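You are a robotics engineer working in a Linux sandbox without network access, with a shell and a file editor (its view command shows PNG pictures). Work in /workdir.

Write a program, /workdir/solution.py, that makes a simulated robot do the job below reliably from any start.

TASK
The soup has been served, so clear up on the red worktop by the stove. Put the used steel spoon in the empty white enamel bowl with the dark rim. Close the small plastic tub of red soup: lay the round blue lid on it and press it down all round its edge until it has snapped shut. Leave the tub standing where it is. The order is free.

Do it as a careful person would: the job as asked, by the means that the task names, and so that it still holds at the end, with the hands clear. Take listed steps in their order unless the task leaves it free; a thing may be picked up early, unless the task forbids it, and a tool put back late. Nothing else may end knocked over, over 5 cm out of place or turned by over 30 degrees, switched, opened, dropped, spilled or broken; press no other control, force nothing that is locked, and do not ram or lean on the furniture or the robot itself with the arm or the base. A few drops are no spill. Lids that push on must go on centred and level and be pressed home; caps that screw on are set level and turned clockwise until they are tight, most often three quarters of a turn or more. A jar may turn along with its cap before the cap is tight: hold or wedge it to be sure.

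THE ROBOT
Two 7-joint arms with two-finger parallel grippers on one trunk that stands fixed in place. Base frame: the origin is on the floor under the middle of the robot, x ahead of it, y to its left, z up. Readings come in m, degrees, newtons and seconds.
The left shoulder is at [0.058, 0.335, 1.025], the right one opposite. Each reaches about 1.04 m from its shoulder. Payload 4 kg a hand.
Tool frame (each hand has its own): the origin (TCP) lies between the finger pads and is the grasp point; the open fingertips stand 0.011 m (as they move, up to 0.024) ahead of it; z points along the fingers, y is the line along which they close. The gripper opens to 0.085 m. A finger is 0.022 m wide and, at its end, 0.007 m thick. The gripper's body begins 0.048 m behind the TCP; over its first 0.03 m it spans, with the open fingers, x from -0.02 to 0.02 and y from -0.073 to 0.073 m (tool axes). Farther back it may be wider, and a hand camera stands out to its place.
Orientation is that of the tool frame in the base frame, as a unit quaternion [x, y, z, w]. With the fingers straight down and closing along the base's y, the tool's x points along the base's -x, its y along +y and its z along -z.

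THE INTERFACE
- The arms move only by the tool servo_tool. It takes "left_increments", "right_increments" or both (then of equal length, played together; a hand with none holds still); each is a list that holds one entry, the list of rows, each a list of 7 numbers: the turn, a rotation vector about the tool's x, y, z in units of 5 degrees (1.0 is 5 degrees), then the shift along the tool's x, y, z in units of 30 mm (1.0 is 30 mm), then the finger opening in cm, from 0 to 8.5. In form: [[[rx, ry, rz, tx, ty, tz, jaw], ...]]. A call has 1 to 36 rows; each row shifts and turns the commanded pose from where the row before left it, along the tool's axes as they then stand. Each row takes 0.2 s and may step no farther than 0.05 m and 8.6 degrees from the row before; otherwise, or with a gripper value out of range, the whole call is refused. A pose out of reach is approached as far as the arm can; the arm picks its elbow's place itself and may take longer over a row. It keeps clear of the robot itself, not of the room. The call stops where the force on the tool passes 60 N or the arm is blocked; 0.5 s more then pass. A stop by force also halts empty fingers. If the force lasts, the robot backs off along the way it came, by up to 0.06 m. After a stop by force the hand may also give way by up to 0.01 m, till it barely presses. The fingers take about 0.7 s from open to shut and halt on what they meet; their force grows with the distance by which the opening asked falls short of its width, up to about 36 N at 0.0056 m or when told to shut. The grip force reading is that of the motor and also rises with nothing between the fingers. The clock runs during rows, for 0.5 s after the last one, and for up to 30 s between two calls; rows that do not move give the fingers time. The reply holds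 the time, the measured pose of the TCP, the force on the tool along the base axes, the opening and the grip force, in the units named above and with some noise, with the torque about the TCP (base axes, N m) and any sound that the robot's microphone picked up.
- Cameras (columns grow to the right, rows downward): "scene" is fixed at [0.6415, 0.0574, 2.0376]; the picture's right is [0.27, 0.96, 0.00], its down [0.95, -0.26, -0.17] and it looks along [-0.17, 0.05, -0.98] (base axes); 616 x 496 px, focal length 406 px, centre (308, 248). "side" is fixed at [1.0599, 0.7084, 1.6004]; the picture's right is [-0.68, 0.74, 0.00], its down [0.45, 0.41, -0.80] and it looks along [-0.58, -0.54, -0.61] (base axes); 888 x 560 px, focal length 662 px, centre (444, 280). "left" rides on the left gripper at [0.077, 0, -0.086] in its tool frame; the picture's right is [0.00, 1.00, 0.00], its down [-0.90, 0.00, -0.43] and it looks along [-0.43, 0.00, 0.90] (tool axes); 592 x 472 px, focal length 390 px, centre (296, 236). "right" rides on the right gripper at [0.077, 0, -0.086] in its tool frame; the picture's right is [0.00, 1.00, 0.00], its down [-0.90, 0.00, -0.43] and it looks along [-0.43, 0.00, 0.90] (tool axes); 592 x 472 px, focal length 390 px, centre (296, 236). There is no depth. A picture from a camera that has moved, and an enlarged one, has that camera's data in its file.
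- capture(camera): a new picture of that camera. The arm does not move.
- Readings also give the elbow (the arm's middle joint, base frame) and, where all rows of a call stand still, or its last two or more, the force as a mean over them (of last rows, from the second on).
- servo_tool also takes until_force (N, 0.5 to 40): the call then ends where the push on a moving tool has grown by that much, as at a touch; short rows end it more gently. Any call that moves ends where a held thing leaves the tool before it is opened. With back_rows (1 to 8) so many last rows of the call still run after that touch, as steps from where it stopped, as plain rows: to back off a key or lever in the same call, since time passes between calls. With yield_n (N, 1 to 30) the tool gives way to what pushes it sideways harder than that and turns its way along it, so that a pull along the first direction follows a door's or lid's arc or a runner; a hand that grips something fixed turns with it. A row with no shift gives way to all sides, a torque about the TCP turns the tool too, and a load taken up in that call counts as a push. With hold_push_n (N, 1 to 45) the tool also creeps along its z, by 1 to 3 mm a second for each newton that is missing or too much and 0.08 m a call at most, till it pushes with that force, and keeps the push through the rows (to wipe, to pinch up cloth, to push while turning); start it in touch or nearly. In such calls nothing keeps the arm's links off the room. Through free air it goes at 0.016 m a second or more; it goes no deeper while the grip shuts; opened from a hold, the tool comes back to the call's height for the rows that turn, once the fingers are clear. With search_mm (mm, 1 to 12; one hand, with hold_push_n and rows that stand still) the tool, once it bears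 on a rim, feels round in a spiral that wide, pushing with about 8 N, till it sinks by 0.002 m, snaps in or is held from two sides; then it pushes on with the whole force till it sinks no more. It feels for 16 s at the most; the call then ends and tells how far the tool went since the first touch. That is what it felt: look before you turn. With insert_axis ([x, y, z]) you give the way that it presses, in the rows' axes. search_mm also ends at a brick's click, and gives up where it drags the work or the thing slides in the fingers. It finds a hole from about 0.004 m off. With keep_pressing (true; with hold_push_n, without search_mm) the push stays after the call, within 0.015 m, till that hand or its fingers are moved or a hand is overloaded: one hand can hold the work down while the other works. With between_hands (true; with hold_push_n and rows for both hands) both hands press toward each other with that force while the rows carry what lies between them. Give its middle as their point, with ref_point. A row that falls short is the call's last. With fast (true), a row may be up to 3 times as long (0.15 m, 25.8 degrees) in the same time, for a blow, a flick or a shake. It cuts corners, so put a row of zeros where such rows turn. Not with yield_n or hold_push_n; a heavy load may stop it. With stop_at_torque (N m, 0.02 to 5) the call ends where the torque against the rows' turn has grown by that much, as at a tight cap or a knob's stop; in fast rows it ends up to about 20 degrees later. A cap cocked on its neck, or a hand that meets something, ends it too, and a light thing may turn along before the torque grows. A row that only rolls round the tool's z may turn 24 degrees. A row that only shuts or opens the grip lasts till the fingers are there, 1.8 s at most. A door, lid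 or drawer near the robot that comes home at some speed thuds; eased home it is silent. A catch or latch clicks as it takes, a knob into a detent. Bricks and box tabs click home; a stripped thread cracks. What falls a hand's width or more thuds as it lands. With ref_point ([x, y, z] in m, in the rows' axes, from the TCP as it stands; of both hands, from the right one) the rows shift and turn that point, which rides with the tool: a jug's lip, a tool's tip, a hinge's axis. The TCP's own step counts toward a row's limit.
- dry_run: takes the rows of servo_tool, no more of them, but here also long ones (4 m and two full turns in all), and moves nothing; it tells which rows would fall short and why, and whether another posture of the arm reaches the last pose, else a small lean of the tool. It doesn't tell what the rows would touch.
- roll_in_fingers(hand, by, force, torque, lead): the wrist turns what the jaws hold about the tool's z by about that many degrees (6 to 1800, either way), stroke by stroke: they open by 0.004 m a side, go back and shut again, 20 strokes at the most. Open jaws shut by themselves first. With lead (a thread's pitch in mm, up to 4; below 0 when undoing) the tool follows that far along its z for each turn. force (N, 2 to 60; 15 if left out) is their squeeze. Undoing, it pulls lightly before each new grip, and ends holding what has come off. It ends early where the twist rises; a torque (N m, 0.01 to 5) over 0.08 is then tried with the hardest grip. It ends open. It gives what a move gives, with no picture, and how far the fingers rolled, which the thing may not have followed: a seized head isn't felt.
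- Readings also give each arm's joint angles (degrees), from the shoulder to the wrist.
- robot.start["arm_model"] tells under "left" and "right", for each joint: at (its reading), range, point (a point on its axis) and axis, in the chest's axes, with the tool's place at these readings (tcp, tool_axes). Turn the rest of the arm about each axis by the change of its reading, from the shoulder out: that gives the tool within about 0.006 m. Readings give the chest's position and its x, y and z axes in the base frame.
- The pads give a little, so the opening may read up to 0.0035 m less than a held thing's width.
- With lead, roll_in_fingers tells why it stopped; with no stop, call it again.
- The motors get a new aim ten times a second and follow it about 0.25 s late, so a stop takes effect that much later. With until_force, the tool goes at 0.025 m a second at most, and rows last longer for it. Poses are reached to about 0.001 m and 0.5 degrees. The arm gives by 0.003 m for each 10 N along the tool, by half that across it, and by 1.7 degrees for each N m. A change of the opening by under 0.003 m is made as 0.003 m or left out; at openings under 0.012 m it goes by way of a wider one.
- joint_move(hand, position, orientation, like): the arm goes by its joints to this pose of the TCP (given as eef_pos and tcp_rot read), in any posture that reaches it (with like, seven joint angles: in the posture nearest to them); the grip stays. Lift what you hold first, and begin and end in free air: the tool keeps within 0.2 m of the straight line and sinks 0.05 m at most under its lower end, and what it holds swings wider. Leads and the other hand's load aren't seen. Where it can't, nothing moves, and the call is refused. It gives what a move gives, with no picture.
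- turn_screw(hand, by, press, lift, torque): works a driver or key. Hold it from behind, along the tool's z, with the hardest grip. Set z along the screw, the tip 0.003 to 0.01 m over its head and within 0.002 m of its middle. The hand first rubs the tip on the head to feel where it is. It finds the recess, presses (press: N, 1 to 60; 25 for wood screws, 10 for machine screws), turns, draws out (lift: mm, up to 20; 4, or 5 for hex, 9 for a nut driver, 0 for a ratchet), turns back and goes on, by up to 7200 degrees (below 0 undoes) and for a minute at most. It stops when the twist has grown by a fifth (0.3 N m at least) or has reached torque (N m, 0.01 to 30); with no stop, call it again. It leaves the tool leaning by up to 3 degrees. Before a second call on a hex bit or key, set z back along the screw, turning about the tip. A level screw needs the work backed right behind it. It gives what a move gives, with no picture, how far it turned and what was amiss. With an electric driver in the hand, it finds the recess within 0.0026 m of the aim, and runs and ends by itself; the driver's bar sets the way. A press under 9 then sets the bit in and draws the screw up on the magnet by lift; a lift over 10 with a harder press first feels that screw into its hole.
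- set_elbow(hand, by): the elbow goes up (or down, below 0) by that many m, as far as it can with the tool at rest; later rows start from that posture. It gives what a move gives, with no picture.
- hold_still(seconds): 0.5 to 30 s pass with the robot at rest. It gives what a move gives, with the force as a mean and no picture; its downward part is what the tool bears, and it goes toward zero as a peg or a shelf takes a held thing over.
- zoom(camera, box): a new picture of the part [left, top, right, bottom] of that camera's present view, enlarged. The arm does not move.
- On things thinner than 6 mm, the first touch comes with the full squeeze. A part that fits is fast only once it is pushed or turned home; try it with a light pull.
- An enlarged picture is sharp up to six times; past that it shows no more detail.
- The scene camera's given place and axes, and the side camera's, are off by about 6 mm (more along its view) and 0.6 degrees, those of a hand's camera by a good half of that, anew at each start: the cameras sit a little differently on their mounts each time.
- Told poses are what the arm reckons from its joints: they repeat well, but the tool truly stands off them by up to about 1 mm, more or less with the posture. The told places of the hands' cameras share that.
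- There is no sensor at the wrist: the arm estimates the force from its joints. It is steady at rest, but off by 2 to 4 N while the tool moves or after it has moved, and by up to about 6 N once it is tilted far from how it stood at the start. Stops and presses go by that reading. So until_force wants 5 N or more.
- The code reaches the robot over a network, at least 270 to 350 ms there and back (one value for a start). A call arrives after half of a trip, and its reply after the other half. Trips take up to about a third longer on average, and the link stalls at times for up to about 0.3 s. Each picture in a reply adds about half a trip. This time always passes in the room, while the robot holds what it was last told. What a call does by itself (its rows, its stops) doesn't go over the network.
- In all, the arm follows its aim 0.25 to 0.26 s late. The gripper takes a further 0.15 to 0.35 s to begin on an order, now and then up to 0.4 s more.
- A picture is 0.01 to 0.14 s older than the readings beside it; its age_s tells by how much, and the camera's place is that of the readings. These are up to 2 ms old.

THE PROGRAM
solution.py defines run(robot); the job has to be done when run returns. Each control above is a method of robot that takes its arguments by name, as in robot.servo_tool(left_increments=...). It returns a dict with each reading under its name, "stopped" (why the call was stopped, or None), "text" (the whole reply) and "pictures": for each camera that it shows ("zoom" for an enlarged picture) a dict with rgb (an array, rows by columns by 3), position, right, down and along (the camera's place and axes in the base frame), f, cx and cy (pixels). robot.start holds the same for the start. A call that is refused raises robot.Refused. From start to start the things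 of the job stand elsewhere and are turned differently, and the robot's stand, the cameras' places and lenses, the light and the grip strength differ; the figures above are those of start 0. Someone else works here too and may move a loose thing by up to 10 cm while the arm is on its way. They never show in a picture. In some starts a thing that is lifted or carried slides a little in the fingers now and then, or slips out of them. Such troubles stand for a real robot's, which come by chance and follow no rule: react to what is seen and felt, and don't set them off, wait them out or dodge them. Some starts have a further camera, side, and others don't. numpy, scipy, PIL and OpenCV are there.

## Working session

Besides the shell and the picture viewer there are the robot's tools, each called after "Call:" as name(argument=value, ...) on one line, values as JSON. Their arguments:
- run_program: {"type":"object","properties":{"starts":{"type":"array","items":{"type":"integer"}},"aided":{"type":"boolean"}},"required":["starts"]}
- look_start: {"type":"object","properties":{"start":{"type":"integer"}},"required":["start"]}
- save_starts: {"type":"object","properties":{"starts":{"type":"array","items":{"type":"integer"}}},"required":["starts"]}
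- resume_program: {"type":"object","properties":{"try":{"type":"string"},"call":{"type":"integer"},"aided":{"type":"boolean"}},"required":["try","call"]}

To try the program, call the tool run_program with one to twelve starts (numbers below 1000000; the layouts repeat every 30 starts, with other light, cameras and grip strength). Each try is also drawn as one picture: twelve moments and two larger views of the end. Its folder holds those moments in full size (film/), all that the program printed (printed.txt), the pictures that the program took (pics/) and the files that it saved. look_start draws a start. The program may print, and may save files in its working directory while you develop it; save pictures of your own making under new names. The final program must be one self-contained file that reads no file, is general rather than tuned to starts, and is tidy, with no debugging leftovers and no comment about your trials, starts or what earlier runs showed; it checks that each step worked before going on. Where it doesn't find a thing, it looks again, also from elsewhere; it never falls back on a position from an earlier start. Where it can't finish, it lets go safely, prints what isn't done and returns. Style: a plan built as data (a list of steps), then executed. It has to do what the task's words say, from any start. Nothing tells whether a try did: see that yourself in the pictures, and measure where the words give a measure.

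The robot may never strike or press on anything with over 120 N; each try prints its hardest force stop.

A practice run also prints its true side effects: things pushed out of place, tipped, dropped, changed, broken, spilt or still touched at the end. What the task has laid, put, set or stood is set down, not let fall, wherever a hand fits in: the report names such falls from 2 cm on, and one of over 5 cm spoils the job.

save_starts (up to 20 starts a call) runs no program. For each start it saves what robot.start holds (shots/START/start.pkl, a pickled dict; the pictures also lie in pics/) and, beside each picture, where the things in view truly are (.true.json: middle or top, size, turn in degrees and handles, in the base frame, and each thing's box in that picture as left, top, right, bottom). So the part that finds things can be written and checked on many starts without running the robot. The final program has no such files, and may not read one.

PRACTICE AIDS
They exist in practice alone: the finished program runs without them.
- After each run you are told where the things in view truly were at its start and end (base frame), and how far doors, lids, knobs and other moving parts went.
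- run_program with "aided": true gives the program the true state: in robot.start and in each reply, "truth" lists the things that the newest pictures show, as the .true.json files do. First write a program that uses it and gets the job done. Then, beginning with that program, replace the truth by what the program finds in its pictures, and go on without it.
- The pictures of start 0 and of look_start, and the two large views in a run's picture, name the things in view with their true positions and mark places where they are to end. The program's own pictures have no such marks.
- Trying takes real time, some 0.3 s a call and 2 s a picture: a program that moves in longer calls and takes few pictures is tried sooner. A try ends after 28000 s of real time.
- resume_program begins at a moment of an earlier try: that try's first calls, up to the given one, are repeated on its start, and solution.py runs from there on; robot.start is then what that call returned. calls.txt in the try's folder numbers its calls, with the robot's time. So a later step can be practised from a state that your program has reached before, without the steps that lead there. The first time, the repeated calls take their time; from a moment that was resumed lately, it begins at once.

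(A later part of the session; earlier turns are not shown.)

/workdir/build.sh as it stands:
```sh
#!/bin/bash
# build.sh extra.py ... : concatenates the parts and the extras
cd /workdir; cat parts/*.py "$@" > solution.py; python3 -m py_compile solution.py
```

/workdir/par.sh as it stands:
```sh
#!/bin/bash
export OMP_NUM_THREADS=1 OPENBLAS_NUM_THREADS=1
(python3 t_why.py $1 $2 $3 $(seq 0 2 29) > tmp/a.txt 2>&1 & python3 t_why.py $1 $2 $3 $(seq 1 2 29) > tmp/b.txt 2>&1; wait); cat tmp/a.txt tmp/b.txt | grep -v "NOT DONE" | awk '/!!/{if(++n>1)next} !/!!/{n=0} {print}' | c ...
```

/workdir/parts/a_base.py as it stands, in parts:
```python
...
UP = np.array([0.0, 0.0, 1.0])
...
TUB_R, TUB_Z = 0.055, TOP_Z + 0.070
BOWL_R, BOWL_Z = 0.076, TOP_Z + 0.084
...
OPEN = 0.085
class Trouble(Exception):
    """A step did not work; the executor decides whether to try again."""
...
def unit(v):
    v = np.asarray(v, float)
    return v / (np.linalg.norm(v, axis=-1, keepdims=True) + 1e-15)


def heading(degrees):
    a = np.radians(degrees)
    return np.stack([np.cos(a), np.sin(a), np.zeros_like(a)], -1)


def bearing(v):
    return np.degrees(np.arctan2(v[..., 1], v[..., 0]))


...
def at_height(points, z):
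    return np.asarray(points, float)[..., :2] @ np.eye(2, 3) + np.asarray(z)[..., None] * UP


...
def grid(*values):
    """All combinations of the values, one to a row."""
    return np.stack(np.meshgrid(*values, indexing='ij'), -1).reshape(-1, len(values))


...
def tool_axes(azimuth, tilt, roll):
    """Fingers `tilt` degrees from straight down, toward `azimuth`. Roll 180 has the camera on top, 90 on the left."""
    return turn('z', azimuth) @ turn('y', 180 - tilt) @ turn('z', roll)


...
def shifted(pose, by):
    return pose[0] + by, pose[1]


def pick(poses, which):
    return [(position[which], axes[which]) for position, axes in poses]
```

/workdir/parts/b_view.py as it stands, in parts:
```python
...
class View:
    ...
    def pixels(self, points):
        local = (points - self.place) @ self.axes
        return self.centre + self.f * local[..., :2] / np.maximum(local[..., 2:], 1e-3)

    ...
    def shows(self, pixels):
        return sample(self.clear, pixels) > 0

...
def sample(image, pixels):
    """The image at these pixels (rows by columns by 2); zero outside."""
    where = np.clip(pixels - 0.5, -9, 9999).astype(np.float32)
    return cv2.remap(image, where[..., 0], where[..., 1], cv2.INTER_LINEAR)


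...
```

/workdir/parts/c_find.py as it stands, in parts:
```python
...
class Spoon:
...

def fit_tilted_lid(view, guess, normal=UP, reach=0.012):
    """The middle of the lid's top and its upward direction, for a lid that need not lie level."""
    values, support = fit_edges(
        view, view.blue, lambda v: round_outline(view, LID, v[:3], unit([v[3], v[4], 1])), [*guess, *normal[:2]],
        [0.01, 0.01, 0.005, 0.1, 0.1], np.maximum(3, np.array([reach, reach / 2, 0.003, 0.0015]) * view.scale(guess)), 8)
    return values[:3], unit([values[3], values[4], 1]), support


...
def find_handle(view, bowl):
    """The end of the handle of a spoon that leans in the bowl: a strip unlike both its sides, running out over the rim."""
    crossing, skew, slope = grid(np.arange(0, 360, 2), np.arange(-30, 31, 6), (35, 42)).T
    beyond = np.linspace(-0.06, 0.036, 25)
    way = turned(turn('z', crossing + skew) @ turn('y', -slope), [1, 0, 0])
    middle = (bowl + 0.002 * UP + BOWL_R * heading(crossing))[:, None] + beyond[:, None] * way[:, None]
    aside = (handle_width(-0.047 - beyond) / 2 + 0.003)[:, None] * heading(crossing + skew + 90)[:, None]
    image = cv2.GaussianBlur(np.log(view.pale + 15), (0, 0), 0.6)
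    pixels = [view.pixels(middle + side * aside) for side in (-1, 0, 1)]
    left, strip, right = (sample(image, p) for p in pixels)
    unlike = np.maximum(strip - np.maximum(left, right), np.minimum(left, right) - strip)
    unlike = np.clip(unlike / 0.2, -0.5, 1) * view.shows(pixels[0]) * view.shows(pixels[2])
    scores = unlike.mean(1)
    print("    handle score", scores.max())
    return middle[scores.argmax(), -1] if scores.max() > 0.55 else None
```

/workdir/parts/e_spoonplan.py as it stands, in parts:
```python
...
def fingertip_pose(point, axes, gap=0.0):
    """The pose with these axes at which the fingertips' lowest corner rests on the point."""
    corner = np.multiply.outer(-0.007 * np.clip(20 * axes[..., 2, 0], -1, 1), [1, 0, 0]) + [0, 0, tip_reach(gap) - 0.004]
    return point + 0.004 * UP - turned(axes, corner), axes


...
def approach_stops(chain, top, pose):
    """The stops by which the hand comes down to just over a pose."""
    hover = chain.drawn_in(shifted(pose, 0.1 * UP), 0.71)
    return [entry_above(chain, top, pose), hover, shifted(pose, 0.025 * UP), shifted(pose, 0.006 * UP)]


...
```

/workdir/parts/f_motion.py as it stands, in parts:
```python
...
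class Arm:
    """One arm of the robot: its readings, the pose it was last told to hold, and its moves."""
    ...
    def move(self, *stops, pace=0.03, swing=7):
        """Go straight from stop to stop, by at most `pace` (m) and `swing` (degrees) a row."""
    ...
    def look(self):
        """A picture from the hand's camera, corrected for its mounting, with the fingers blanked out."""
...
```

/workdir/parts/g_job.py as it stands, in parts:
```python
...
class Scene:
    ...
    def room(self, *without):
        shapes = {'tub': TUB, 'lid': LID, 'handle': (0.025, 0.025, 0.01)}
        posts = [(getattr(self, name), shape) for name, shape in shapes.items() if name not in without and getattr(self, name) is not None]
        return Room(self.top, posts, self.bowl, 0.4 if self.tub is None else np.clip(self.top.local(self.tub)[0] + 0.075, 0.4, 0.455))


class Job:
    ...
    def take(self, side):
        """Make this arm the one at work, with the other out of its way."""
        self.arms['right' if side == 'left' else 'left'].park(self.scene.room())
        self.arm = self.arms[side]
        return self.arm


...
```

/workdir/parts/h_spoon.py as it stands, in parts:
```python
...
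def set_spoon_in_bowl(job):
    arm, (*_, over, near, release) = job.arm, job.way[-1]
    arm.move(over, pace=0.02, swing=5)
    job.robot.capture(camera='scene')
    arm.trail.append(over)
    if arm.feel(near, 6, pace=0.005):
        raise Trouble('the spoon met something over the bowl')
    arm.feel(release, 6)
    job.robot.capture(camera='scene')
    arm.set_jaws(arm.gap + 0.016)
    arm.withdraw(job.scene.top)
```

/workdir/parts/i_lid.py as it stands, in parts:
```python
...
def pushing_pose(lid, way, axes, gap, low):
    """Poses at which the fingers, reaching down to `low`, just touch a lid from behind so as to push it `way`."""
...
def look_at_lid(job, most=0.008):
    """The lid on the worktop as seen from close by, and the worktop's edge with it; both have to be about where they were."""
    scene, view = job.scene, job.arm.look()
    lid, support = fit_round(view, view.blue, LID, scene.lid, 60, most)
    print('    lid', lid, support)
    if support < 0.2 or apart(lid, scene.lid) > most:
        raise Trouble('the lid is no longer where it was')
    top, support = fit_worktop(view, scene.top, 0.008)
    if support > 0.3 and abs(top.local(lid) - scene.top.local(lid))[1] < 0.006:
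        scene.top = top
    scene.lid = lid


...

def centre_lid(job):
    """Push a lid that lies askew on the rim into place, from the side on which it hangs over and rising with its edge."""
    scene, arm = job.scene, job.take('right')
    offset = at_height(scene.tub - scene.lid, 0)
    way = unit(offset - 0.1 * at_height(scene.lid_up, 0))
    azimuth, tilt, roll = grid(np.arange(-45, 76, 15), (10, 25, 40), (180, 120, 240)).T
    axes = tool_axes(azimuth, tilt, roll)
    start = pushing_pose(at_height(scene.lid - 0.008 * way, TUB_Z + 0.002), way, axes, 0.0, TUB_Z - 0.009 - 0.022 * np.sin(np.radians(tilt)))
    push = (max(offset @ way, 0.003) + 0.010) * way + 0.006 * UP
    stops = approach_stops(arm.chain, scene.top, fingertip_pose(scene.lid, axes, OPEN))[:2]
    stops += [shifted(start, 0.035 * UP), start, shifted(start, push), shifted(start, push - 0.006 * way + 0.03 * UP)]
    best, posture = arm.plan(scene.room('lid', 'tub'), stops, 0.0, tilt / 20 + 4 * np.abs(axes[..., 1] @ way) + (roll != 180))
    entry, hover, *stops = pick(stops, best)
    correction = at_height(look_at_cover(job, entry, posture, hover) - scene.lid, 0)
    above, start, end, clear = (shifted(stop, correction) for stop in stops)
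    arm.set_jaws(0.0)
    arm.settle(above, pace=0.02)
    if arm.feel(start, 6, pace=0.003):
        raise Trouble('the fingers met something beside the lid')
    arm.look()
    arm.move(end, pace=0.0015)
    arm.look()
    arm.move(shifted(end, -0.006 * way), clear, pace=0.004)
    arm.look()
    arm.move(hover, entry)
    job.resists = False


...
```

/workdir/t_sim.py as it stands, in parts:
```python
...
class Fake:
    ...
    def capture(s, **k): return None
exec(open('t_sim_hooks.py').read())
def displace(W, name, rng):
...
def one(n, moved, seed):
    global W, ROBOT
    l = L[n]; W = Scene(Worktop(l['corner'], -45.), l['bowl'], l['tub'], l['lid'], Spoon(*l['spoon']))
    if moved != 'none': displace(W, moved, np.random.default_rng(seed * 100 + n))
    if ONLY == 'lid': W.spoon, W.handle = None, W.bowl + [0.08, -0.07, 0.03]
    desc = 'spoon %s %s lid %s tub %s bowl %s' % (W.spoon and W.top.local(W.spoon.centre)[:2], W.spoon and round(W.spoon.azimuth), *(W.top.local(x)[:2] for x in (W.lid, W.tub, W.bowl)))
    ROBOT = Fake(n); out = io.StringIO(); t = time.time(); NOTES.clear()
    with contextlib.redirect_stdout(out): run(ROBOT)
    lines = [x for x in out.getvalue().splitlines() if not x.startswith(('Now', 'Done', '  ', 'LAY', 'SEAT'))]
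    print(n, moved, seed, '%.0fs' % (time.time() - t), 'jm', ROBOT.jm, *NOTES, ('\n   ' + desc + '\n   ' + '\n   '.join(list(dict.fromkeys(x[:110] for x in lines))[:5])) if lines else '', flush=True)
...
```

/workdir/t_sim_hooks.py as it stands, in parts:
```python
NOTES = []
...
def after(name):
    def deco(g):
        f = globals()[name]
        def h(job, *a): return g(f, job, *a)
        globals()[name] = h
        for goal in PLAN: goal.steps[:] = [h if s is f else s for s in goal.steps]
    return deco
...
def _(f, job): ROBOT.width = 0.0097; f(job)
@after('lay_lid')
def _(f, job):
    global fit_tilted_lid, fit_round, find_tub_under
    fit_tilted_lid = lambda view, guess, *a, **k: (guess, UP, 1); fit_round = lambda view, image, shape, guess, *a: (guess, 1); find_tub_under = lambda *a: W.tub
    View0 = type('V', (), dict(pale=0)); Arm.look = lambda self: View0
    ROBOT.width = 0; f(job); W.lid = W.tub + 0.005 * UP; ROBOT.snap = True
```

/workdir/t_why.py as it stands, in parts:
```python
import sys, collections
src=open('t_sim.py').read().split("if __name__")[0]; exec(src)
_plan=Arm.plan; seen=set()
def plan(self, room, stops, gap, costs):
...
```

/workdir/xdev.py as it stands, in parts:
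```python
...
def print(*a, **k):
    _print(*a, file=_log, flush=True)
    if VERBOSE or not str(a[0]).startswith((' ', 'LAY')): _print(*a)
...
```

```bash
cd /workdir && export OMP_NUM_THREADS=1 OPENBLAS_NUM_THREADS=1 && python3 - <<'EOF'
p='parts/c_find.py'; s=open(p).read()
s=s.replace('''def fit_tilted_lid(''','''def shows_bowl(view, bowl):
    """Whether what the picture shows inside this rim is free of the worktop's red."""
    rings = view.pixels(bowl + np.multiply.outer((0.3, 0.6, 0.85), BOWL_R * heading(np.arange(0, 360, 5))))
    print('    shows_bowl', (view.shows(rings) & (sample(view.warm, rings) > 0.18)).sum(), view.shows(rings).sum())
    return (view.shows(rings) & (sample(view.warm, rings) > 0.18)).sum() <= 5 + 0.15 * view.shows(rings).sum()


def fit_tilted_lid(''',1)
s=s.replace('''    print("    handle score", scores.max())\n''','''    print("    handle score", scores.max())\n''')
open(p,'w').write(s)
p='parts/h_spoon.py'; s=open(p).read()
s=s.replace('''    job.robot.capture(camera='scene')
    arm.trail.append(over)
''','''    if not shows_bowl(arm.look(), job.scene.bowl):
        raise Trouble('the bowl is no longer where it was')
    arm.trail.append(over)
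''')
s=s.replace('''    job.robot.capture(camera='scene')\n''','')
open(p,'w').write(s)
p='parts/i_lid.py'; s=open(p).read()
s=s.replace('''    arm.look()\n''','')
open(p,'w').write(s)

s=open('t_sim_hooks.py').read()
s=s[:s.index("@after('lay_lid')")]+'''View0 = type('V', (), dict(pale=0)); Arm.look = lambda self: View0
shows_lid = shows_bowl = lambda *a: True
fit_tilted_lid = lambda view, guess, *a, **k: (guess, UP, 1); fit_round = lambda view, image, shape, guess, *a: (guess, 1)
@after('lay_lid')
def _(f, job):
    _sj = job.arm.set_jaws
    def sj(o): ROBOT.width = 0; _sj(o)
    job.arm.set_jaws = sj
    f(job); del job.arm.set_jaws; a = np.random.uniform(0, 360); W.lid = W.tub + 0.008 * UP + 0.004 * heading(a); W.lid_up = unit(UP + 0.07 * heading(a)); NOTES.append('off%.0f' % a)
@after('centre_lid')
def _(f, job):
    f(job); W.lid = W.tub + 0.005 * UP; W.lid_up = UP; ROBOT.snap = True
'''
open('t_sim_hooks.py','w').write(s)
s=open('t_sim.py').read()
s=s.replace("Spoon(*l['spoon']))","Spoon(*l['spoon']), lid_up=UP)")
open('t_sim.py','w').write(s)
EOF
grep -n "arm.look()" parts/i_lid.py; time ./par.sh lid none 1
```

```text
33:    scene, view = job.scene, job.arm.look()
70:    if not shows_lid(arm.look(), scene.lid):
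145:    lid_in_hand(arm, arm.look())
161:        view = arm.look()
187:    lid, _, support = fit_tilted_lid(job.arm.look(), job.scene.lid)
0 none 1 10s jm 16 slide(0.08 0.02) off16 
2 none 1 10s jm 16 slide(0.16 0.02) off120 
4 none 1 15s jm 21 slide(0.13 0.02) off19 
6 none 1 10s jm 16 slide(0.12 0.02) off120 
8 none 1 9s jm 16 slide(0.15 0.02) off236 
10 none 1 9s jm 16 slide(0.17 0.02) off266 
PLANFAIL stops 6 cands 81 free 81 stretch ok 42 min stretch [0.53 0.58 0.59 0.58 0.57 0.59]
 postures 208 of cands 42
  [((0, 'ball25@[0.2 0.  1.3]'), 29), ((1, 'ball36@[ 0.2 -0.1  1.3]'), 24), ((1, 'ball3@[0.4 0.1 1. ]'), 21), ((1, 'ball0@[0.4 0.1 1. ]'), 21), ((0, 'limit6'), 18), ((0, 'ball36@[ 0.2 -0.1  1.4]'), 14), ((0, 'ball36@[ 0.2 -0.   1.4]'), 13), ((1, 'ball36@[ 0.2 -0.   1.3]'), 11), ((1, 'ball8@[0.4 0.1 1.1]'), 11), ((0, 'ball25@[0.2
12 none 1 22s jm 38 slide(0.17 0.02) off320 
   spoon None None lid [0.179 0.089] tub [0.312 0.085] bowl [0.329 0.324]
   That did not work: the right arm cannot reach there.
   That did not work: the lid did not snap shut.
14 none 1 10s jm 16 slide(0.08 0.02) off7 
16 none 1 11s jm 18 slide(0.15 0.02) off172 
18 none 1 11s jm 18 slide(0.07 0.02) off174 
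20 none 1 12s jm 18 slide(0.08 0.02) off235 
22 none 1 8s jm 16 slide(0.17 0.02) off24 
24 none 1 9s jm 16 slide(0.12 0.02) off31 
PLANFAIL stops 6 cands 81 free 81 stretch ok 24 min stretch [0.55 0.64 0.63 0.62 0.62 0.63]
 postures 125 of cands 24
  [((0, 'ball36@[0.2 0.  1.4]'), 21), ((1, 'ball36@[0.2 0.  1.3]'), 15), ((0, 'ball26@[ 0.2 -0.   1.3]'), 14), ((0, 'ball36@[0.2 0.  1.3]'), 14), ((0, 'ball36@[ 0.2 -0.   1.4]'), 13), ((0, 'ball36@[ 0.2 -0.   1.3]'), 10), ((1, 'ball0@[0.4 0.1 1. ]'), 9), ((0, 'limit6'), 7), ((1, 'ball3@[0.4 0.1 1. ]'), 6), ((0, 'ball25@[0.2 0.1 
26 none 1 19s jm 39 slide(0.11 0.02) off304 
   spoon None None lid [0.114 0.089] tub [0.324 0.155] bowl [0.263 0.324]
   That did not work: the right arm cannot reach there.
   That did not work: the lid did not snap shut.
28 none 1 8s jm 16 slide(0.08 0.02) off227 
PLANFAIL stops 6 cands 81 free 81 stretch ok 22 min stretch [0.53 0.61 0.64 0.63 0.62 0.64]
 postures 112 of cands 22
  [((0, 'ball36@[ 0.2 -0.   1.4]'), 17), ((0, 'ball36@[ 0.2 -0.1  1.4]'), 16), ((0, 'ball36@[ 0.2 -0.   1.3]'), 15), ((0, 'ball36@[0.2 0.  1.3]'), 15), ((0, 'ball26@[ 0.2 -0.   1.3]'), 14), ((0, 'ball36@[0.2 0.1 1.3]'), 12), ((0, 'limit6'), 8), ((0, 'ball25@[ 0.2 -0.   1.3]'), 6), ((1, 'ball36@[0.2 0.1 1.3]'), 4), ((0, 'limit4')
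1 none 1 20s jm 40 slide(0.16 0.02) off18 
   spoon None None lid [0.161 0.09 ] tub [0.367 0.116] bowl [0.352 0.328]
   That did not work: the right arm cannot reach there.
   That did not work: the lid did not snap shut.
3 none 1 10s jm 16 slide(0.15 0.02) off249 
5 none 1 9s jm 16 slide(0.17 0.02) off239 
7 none 1 11s jm 16 slide(0.13 0.02) off279 
9 none 1 10s jm 16 slide(0.14 0.02) off133 
11 none 1 9s jm 16 slide(0.12 0.02) off111 
13 none 1 10s jm 16 slide(0.08 0.02) off15 
15 none 1 9s jm 16 slide(0.17 0.02) off51 
17 none 1 10s jm 17 slide(0.13 0.02) off44 
PLANFAIL stops 6 cands 81 free 81 stretch ok 12 min stretch [0.53 0.66 0.69 0.68 0.67 0.68]
 postures 60 of cands 12
  [((0, 'ball26@[ 0.2 -0.   1.3]'), 26), ((1, 'ball36@[ 0.3 -0.1  1.3]'), 15), ((0, 'ball36@[ 0.2 -0.1  1.3]'), 6), ((0, 'limit6'), 4), ((0, 'limit4'), 3), ((0, 'ball26@[0.2 0.  1.3]'), 3), ((0, 'ball36@[ 0.3 -0.1  1.3]'), 3)]
19 none 1 16s jm 38 slide(0.15 0.02) off30 
   spoon None None lid [0.199 0.09 ] tub [0.386 0.077] bowl [0.309 0.324]
   That did not work: the right arm cannot reach there.
   That did not work: the lid did not snap shut.
21 none 1 10s jm 16 slide(0.13 0.02) off270 
23 none 1 9s jm 16 slide(0.17 0.02) off105 
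PLANFAIL stops 6 cands 81 free 81 stretch ok 13 min stretch [0.53 0.64 0.68 0.66 0.65 0.67]
 postures 66 of cands 13
  [((0, 'ball26@[ 0.2 -0.   1.3]'), 23), ((0, 'ball36@[0.2 0.  1.3]'), 15), ((0, 'ball36@[ 0.2 -0.   1.3]'), 14), ((0, 'ball36@[0.2 0.1 1.3]'), 6), ((0, 'limit6'), 4), ((0, 'limit4'), 4)]
25 none 1 18s jm 38 slide(0.15 0.02) off350 
   spoon None None lid [0.194 0.089] tub [0.366 0.115] bowl [0.342 0.322]
   That did not work: the right arm cannot reach there.
   That did not work: the lid did not snap shut.
27 none 1 10s jm 16 slide(0.15 0.02) off296 
29 none 1 9s jm 16 slide(0.15 0.02) off150 
real	2m53.684s
user	5m19.622s
sys	0m13.631s
```

```bash
cd /workdir && export OMP_NUM_THREADS=1 OPENBLAS_NUM_THREADS=1 && python3 - <<'EOF'
p='parts/i_lid.py'; s=open(p).read()
old=s[s.index('def centre_lid'):s.index('    correction = at_height(look_at_cover')]
new='''def centre_lid(job):
    """Push a lid that lies askew on the rim into place, from the side on which it hangs over and rising with its edge."""
    scene, arm = job.scene, job.take('right')
    offset = at_height(scene.tub - scene.lid, 0)
    veer, azimuth, tilt, roll = grid(np.arange(-60, 61, 20), np.arange(-45, 76, 15), (10, 25, 40, 50), (180, 120, 240)).T
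    way, axes = heading(bearing(offset - 0.1 * scene.lid_up) + veer), tool_axes(azimuth, tilt, roll)
    start = pushing_pose(at_height(scene.lid - 0.007 * way, TUB_Z + 0.002), way, axes, 0.0, TUB_Z - 0.009 - 0.022 * np.sin(np.radians(tilt)))
    end = shifted(start, (np.maximum(way @ offset, 0.003)[:, None] + 0.009) * way + 0.006 * UP)
    stops = approach_stops(arm.chain, scene.top, fingertip_pose(scene.lid, axes, OPEN))[:2]
    stops += [shifted(start, 0.035 * UP), start, end, shifted(end, -0.006 * way), shifted(end, 0.03 * UP - 0.006 * way)]
    cost = (veer / 25) ** 2 + tilt / 20 + 4 * np.abs((axes[..., 1] * way).sum(1)) + (roll != 180)
    best, posture = arm.plan(scene.room('lid', 'tub'), stops, 0.0, cost)
    entry, hover, *stops = pick(stops, best)
'''
s=s.replace(old,new)
s=s.replace("above, start, end, clear = (shifted(stop, correction) for stop in stops)","above, start, end, *away = (shifted(stop, correction) for stop in stops)")
s=s.replace("arm.move(shifted(end, -0.006 * way), clear, pace=0.004)","arm.move(*away, pace=0.004)")
open(p,'w').write(s)
s=open('t_sim_hooks.py').read()
s=s.replace("a = np.random.uniform(0, 360);","a = np.random.uniform(-90, 0);")
open('t_sim_hooks.py','w').write(s)
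EOF
(python3 t_why.py lid none 1 12 26 1 7 > tmp/a.txt 2>&1 & python3 t_why.py lid none 1 19 25 5 15 > tmp/b.txt 2>&1; wait); cut -c1-330 tmp/a.txt tmp/b.txt
```

```text
12 none 1 10s jm 16 slide(0.17 0.02) off-33 
26 none 1 11s jm 17 slide(0.11 0.02) off-33 
1 none 1 12s jm 18 slide(0.16 0.02) off-7 
7 none 1 11s jm 16 slide(0.13 0.02) off-64 
19 none 1 10s jm 16 slide(0.15 0.02) off-29 
25 none 1 10s jm 16 slide(0.15 0.02) off-89 
5 none 1 11s jm 16 slide(0.17 0.02) off-24 
15 none 1 11s jm 16 slide(0.17 0.02) off-74 
```

```bash
cd /workdir && ./build.sh xdev.py
```

```text
(no output)
```

Call:
run_program(starts=[120,121,122,125,126,128,129,130,131,132])

```text
start 120: the program ran to its end; ended at 395 s after 169 calls; force stops 0; side effects: none; picture: runs/040_start120/film.png
truly, at the start (base frame, m): spoon middle [0.765, 0.171, 0.914], turned 73.0 degrees; enamel bowl middle [0.849, 0.031, 0.953], turned -49.0 degrees; soup tub middle [0.765, -0.14, 0.945], turned -85.0 degrees; soup tub lid middle [0.597, -0.039, 0.915], turned -135.0 degrees
truly, at the end (base frame, m): spoon middle [0.872, 0.011, 0.966], turned 134.0 degrees; enamel bowl middle [0.849, 0.031, 0.953], turned -49.0 degrees; soup tub middle [0.768, -0.139, 0.945], turned -85.0 degrees; soup tub lid middle [0.768, -0.139, 0.978], turned -141.0 degrees
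truly, parts that move: front right burner knob turns from 0 (shut) to 170 (open) degrees: 0 at the start, 0 to 0 on the way, 0 at the end; stove-side top drawer slides from 0 (shut) to 410 (open) mm: 0 at the start, 0 to 0 on the way, 0 at the end; back right burner knob turns from 0 (shut) to 170 (open) degrees: 0 at the start, 0 to 0 on the way, 0 at the end; stove-side second drawer slides from 0 (shut) to 410 (open) mm: 0 at the start, 0 to 0 on the way, 0 at the end
Now: put the spoon in the bowl.
Now: lay the lid on the tub.
That did not work: the lid has slipped in the fingers.
Now: lay the lid on the tub.
That did not work: the lid has slipped in the fingers.
Now: lay the lid on the tub.
Now: press the lid shut all round.
Done: put the spoon in the bowl.
Done: lay the lid on the tub.
Done: centre the lid.
Done: press the lid shut all round.

start 121: the program ran to its end; ended at 372 s after 159 calls; force stops 0; side effects: none; picture: runs/040_start121/film.png
truly, at the start (base frame, m): spoon middle [0.65, 0.147, 0.914], turned -128.0 degrees; enamel bowl middle [0.91, -0.04, 0.953], turned -46.0 degrees; soup tub middle [0.771, -0.2, 0.945], turned 133.0 degrees; soup tub lid middle [0.609, -0.071, 0.915], turned -135.0 degrees
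truly, at the end (base frame, m): spoon middle [0.938, -0.031, 0.965], turned -148.0 degrees; enamel bowl middle [0.91, -0.04, 0.953], turned -45.0 degrees; soup tub middle [0.778, -0.198, 0.945], turned 133.0 degrees
truly, parts that move: stove-side top drawer slides from 0 (shut) to 410 (open) mm: 0 at the start, 0 to 0 on the way, 0 at the end; front right burner knob turns from 0 (shut) to 170 (open) degrees: 0 at the start, 0 to 0 on the way, 0 at the end; back right burner knob turns from 0 (shut) to 170 (open) degrees: 0 at the start, 0 to 0 on the way, 0 at the end; stove-side second drawer slides from 0 (shut) to 410 (open) mm: 0 at the start, 0 to 0 on the way, 0 at the end
Now: put the spoon in the bowl.
That did not work: the right hand stopped: stopped in row 5 (right hand): the held thing left the tool; the commanded pose is now the measured one.
Now: put the spoon in the bowl.
Now: lay the lid on the tub.
That did not work: the lid has slipped in the fingers.
Now: lay the lid on the tub.
Now: press the lid shut all round.
Done: put the spoon in the bowl.
Done: lay the lid on the tub.
Done: centre the lid.
Done: press the lid shut all round.

start 122: the program ran to its end; ended at 297 s after 126 calls; force stops 0; side effects: none; picture: runs/040_start122/film.png
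truly, at the start (base frame, m): spoon middle [0.712, 0.077, 0.914], turned -105.0 degrees; enamel bowl middle [0.837, -0.116, 0.953], turned -14.0 degrees; soup tub middle [0.742, -0.327, 0.945], turned -113.0 degrees; soup tub lid middle [0.604, -0.137, 0.915], turned -135.0 degrees
truly, at the end (base frame, m): spoon middle [0.867, -0.102, 0.967], turned -149.0 degrees; enamel bowl middle [0.837, -0.116, 0.953], turned -14.0 degrees; soup tub middle [0.745, -0.326, 0.945], turned -113.0 degrees
truly, parts that move: front right burner knob turns from 0 (shut) to 170 (open) degrees: 0 at the start, 0 to 0 on the way, 0 at the end; stove-side top drawer slides from 0 (shut) to 410 (open) mm: 0 at the start, 0 to 0 on the way, 0 at the end; back right burner knob turns from 0 (shut) to 170 (open) degrees: 0 at the start, 0 to 0 on the way, 0 at the end; stove-side second drawer slides from 0 (shut) to 410 (open) mm: 0 at the start, 0 to 0 on the way, 0 at the end
Now: put the spoon in the bowl.
That did not work: the spoon is no longer where it was.
Now: put the spoon in the bowl.
Now: lay the lid on the tub.
Now: press the lid shut all round.
Done: put the spoon in the bowl.
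Done: lay the lid on the tub.
Done: centre the lid.
Done: press the lid shut all round.

start 125: the program ran to its end; ended at 344 s after 147 calls; force stops 0; side effects: none; picture: runs/040_start125/film.png
truly, at the start (base frame, m): spoon middle [0.8, 0.146, 0.914], turned 150.0 degrees; enamel bowl middle [0.975, -0.034, 0.953], turned -135.0 degrees; soup tub middle [0.8, -0.243, 0.945], turned 25.0 degrees; soup tub lid middle [0.703, -0.095, 0.915], turned -135.0 degrees
truly, at the end (base frame, m): spoon middle [1.008, -0.022, 0.967], turned -152.0 degrees; enamel bowl middle [0.975, -0.034, 0.953], turned -135.0 degrees; soup tub middle [0.806, -0.241, 0.945], turned 24.0 degrees
truly, parts that move: front right burner knob turns from 0 (shut) to 170 (open) degrees: 0 at the start, 0 to 0 on the way, 0 at the end; stove-side top drawer slides from 0 (shut) to 410 (open) mm: 0 at the start, 0 to 0 on the way, 0 at the end; back right burner knob turns from 0 (shut) to 170 (open) degrees: 0 at the start, 0 to 0 on the way, 0 at the end; stove-side second drawer slides from 0 (shut) to 410 (open) mm: 0 at the start, 0 to 0 on the way, 0 at the end
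Now: put the spoon in the bowl.
Now: lay the lid on the tub.
That did not work: the lid has slipped in the fingers.
Now: lay the lid on the tub.
Now: press the lid shut all round.
Done: put the spoon in the bowl.
Done: lay the lid on the tub.
Done: centre the lid.
Done: press the lid shut all round.

start 126: the program ran to its end; ended at 368 s after 163 calls; force stops 0; side effects: none; picture: runs/040_start126/film.png
truly, at the start (base frame, m): spoon middle [0.754, 0.158, 0.914], turned -4.0 degrees; enamel bowl middle [0.915, -0.039, 0.953], turned 42.0 degrees; soup tub middle [0.791, -0.187, 0.945], turned 9.0 degrees; soup tub lid middle [0.662, -0.054, 0.915], turned -135.0 degrees
truly, at the end (base frame, m): spoon middle [0.923, -0.008, 0.967], turned -105.0 degrees; enamel bowl middle [0.915, -0.039, 0.953], turned 42.0 degrees; soup tub middle [0.801, -0.182, 0.945], turned 8.0 degrees
truly, parts that move: front right burner knob turns from 0 (shut) to 170 (open) degrees: 0 at the start, 0 to 0 on the way, 0 at the end; stove-side top drawer slides from 0 (shut) to 410 (open) mm: 0 at the start, 0 to 0 on the way, 0 at the end; back right burner knob turns from 0 (shut) to 170 (open) degrees: 0 at the start, 0 to 0 on the way, 0 at the end; stove-side second drawer slides from 0 (shut) to 410 (open) mm: 0 at the start, 0 to 0 on the way, 0 at the end
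Now: put the spoon in the bowl.
That did not work: the left hand stopped: stopped in row 1 (left hand): the held thing left the tool; the commanded pose is now the measured one.
Now: put the spoon in the bowl.
That did not work: the left hand stopped: stopped in row 9 (left hand): the held thing left the tool; the commanded pose is now the measured one.
Now: put the spoon in the bowl.
Now: lay the lid on the tub.
Now: centre the lid.
Now: press the lid shut all round.
Done: put the spoon in the bowl.
Done: lay the lid on the tub.
Done: centre the lid.
Done: press the lid shut all round.

start 128: the program ran to its end; ended at 441 s after 185 calls; force stops 0; side effects: none; picture: runs/040_start128/film.png
truly, at the start (base frame, m): spoon middle [0.751, 0.12, 0.914], turned 24.0 degrees; enamel bowl middle [0.878, -0.008, 0.953], turned -135.0 degrees; soup tub middle [0.793, -0.171, 0.945], turned 26.0 degrees; soup tub lid middle [0.605, -0.068, 0.915], turned -135.0 degrees
truly, at the end (base frame, m): spoon middle [0.91, -0.002, 0.967], turned -159.0 degrees; enamel bowl middle [0.878, -0.008, 0.953], turned -135.0 degrees; soup tub middle [0.795, -0.17, 0.945], turned 26.0 degrees
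truly, parts that move: front right burner knob turns from 0 (shut) to 170 (open) degrees: 0 at the start, 0 to 0 on the way, 0 at the end; stove-side top drawer slides from 0 (shut) to 410 (open) mm: 0 at the start, 0 to 0 on the way, 0 at the end; back right burner knob turns from 0 (shut) to 170 (open) degrees: 0 at the start, 0 to 0 on the way, 0 at the end; stove-side second drawer slides from 0 (shut) to 410 (open) mm: 0 at the start, 0 to 0 on the way, 0 at the end
Now: put the spoon in the bowl.
Now: lay the lid on the tub.
That did not work: the lid has slipped in the fingers.
Now: lay the lid on the tub.
That did not work: the lid has slipped in the fingers.
Now: lay the lid on the tub.
Now: press the lid shut all round.
Done: put the spoon in the bowl.
Done: lay the lid on the tub.
Done: centre the lid.
Done: press the lid shut all round.

start 129: the program ran to its end; ended at 471 s after 215 calls; force stops 0; side effects: none; picture: runs/040_start129/film.png
truly, at the start (base frame, m): spoon middle [0.687, 0.092, 0.914], turned 20.0 degrees; enamel bowl middle [0.877, -0.052, 0.953], turned 89.0 degrees; soup tub middle [0.731, -0.181, 0.945], turned 39.0 degrees; soup tub lid middle [0.631, -0.094, 0.915], turned -135.0 degrees
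truly, at the end (base frame, m): spoon middle [0.63, 0.064, 0.914], turned 26.0 degrees; enamel bowl middle [0.877, -0.052, 0.953], turned 89.0 degrees; soup tub middle [0.734, -0.18, 0.945], turned 39.0 degrees; soup tub lid middle [0.734, -0.18, 0.978], turned -134.0 degrees
truly, parts that move: stove-side top drawer slides from 0 (shut) to 410 (open) mm: 0 at the start, 0 to 0 on the way, 0 at the end; front right burner knob turns from 0 (shut) to 170 (open) degrees: 0 at the start, 0 to 0 on the way, 0 at the end; back right burner knob turns from 0 (shut) to 170 (open) degrees: 0 at the start, 0 to 0 on the way, 0 at the end; stove-side second drawer slides from 0 (shut) to 410 (open) mm: 0 at the start, 0 to 0 on the way, 0 at the end
Now: put the spoon in the bowl.
That did not work: the right hand stopped: stopped in row 3 (right hand): the held thing left the tool; the commanded pose is now the measured one.
Now: put the spoon in the bowl.
That did not work: the right hand stopped: stopped in row 1 (right hand): the held thing left the tool; the commanded pose is now the measured one.
Now: put the spoon in the bowl.
That did not work: the right hand stopped: stopped in row 6 (right hand): the held thing left the tool; the commanded pose is now the measured one.
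Now: put the spoon in the bowl.
That did not work: the right hand stopped: stopped in row 7 (right hand): the held thing left the tool; the commanded pose is now the measured one.
Now: put the spoon in the bowl.
That did not work: the right hand stopped: stopped in row 3 (right hand): the held thing left the tool; the commanded pose is now the measured one.
Now: put the spoon in the bowl.
That did not work: the right hand stopped: stopped in row 5 (right hand): the held thing left the tool; the commanded pose is now the measured one.
Now: lay the lid on the tub.
Now: centre the lid.
Now: press the lid shut all round.
NOT DONE: put the spoon in the bowl.
Done: lay the lid on the tub.
Done: centre the lid.
Done: press the lid shut all round.

start 130: the program ran to its end; ended at 352 s after 142 calls; force stops 0; side effects: none; picture: runs/040_start130/film.png
truly, at the start (base frame, m): spoon middle [0.767, 0.076, 0.914], turned 22.0 degrees; enamel bowl middle [0.933, -0.037, 0.953], turned -115.0 degrees; soup tub middle [0.811, -0.202, 0.945], turned 16.0 degrees
truly, at the end (base frame, m): spoon middle [0.929, -0.006, 0.966], turned -78.0 degrees; enamel bowl middle [0.933, -0.037, 0.953], turned -115.0 degrees; soup tub middle [0.822, -0.197, 0.945], turned 15.0 degrees
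truly, parts that move: stove-side top drawer slides from 0 (shut) to 410 (open) mm: 0 at the start, 0 to 0 on the way, 0 at the end; front right burner knob turns from 0 (shut) to 170 (open) degrees: 0 at the start, 0 to 0 on the way, 0 at the end; stove-side second drawer slides from 0 (shut) to 410 (open) mm: 0 at the start, 0 to 0 on the way, 0 at the end; back right burner knob turns from 0 (shut) to 170 (open) degrees: 0 at the start, 0 to 0 on the way, 0 at the end
Now: put the spoon in the bowl.
Now: lay the lid on the tub.
Now: centre the lid.
Now: press the lid shut all round.
Done: put the spoon in the bowl.
Done: lay the lid on the tub.
Done: centre the lid.
Done: press the lid shut all round.

start 131: the program ran to its end; ended at 262 s after 111 calls; force stops 0; side effects: none; picture: runs/040_start131/film.png
truly, at the start (base frame, m): spoon middle [0.728, 0.135, 0.914], turned -141.0 degrees; enamel bowl middle [0.894, 0.019, 0.953], turned -146.0 degrees; soup tub middle [0.731, -0.157, 0.945], turned 131.0 degrees; soup tub lid middle [0.617, -0.008, 0.915], turned -135.0 degrees
truly, at the end (base frame, m): spoon middle [0.922, 0.028, 0.965], turned -167.0 degrees; enamel bowl middle [0.895, 0.018, 0.953], turned -144.0 degrees; soup tub middle [0.738, -0.154, 0.945], turned 131.0 degrees
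truly, parts that move: front right burner knob turns from 0 (shut) to 170 (open) degrees: 0 at the start, 0 to 0 on the way, 0 at the end; stove-side top drawer slides from 0 (shut) to 410 (open) mm: 0 at the start, 0 to 0 on the way, 0 at the end; back right burner knob turns from 0 (shut) to 170 (open) degrees: 0 at the start, 0 to 0 on the way, 0 at the end; stove-side second drawer slides from 0 (shut) to 410 (open) mm: 0 at the start, 0 to 0 on the way, 0 at the end
Now: put the spoon in the bowl.
Now: lay the lid on the tub.
Now: press the lid shut all round.
Done: put the spoon in the bowl.
Done: lay the lid on the tub.
Done: centre the lid.
Done: press the lid shut all round.

start 132: the program ran to its end; ended at 332 s after 146 calls; force stops 0; side effects: none; picture: runs/040_start132/film.png
truly, at the start (base frame, m): spoon middle [0.753, 0.048, 0.914], turned -51.0 degrees; enamel bowl middle [0.925, -0.055, 0.953], turned -135.0 degrees; soup tub middle [0.744, -0.212, 0.945], turned -141.0 degrees; soup tub lid middle [0.653, -0.115, 0.915], turned -135.0 degrees
truly, at the end (base frame, m): spoon middle [0.939, -0.028, 0.965], turned -94.0 degrees; enamel bowl middle [0.925, -0.055, 0.953], turned -135.0 degrees; soup tub middle [0.75, -0.209, 0.945], turned -142.0 degrees; spice jar middle [0.862, -0.186, 1.422], turned -138.0 degrees
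truly, parts that move: front right burner knob turns from 0 (shut) to 170 (open) degrees: 0 at the start, 0 to 0 on the way, 0 at the end; stove-side top drawer slides from 0 (shut) to 410 (open) mm: 0 at the start, 0 to 0 on the way, 0 at the end; back right burner knob turns from 0 (shut) to 170 (open) degrees: 0 at the start, 0 to 0 on the way, 0 at the end; stove-side second drawer slides from 0 (shut) to 410 (open) mm: 0 at the start, 0 to 0 on the way, 0 at the end
Now: put the spoon in the bowl.
That did not work: the spoon is no longer where it was.
Now: put the spoon in the bowl.
Now: lay the lid on the tub.
That did not work: the lid has slipped in the fingers.
Now: lay the lid on the tub.
Now: press the lid shut all round.
Done: put the spoon in the bowl.
Done: lay the lid on the tub.
Done: centre the lid.
Done: press the lid shut all round.
```

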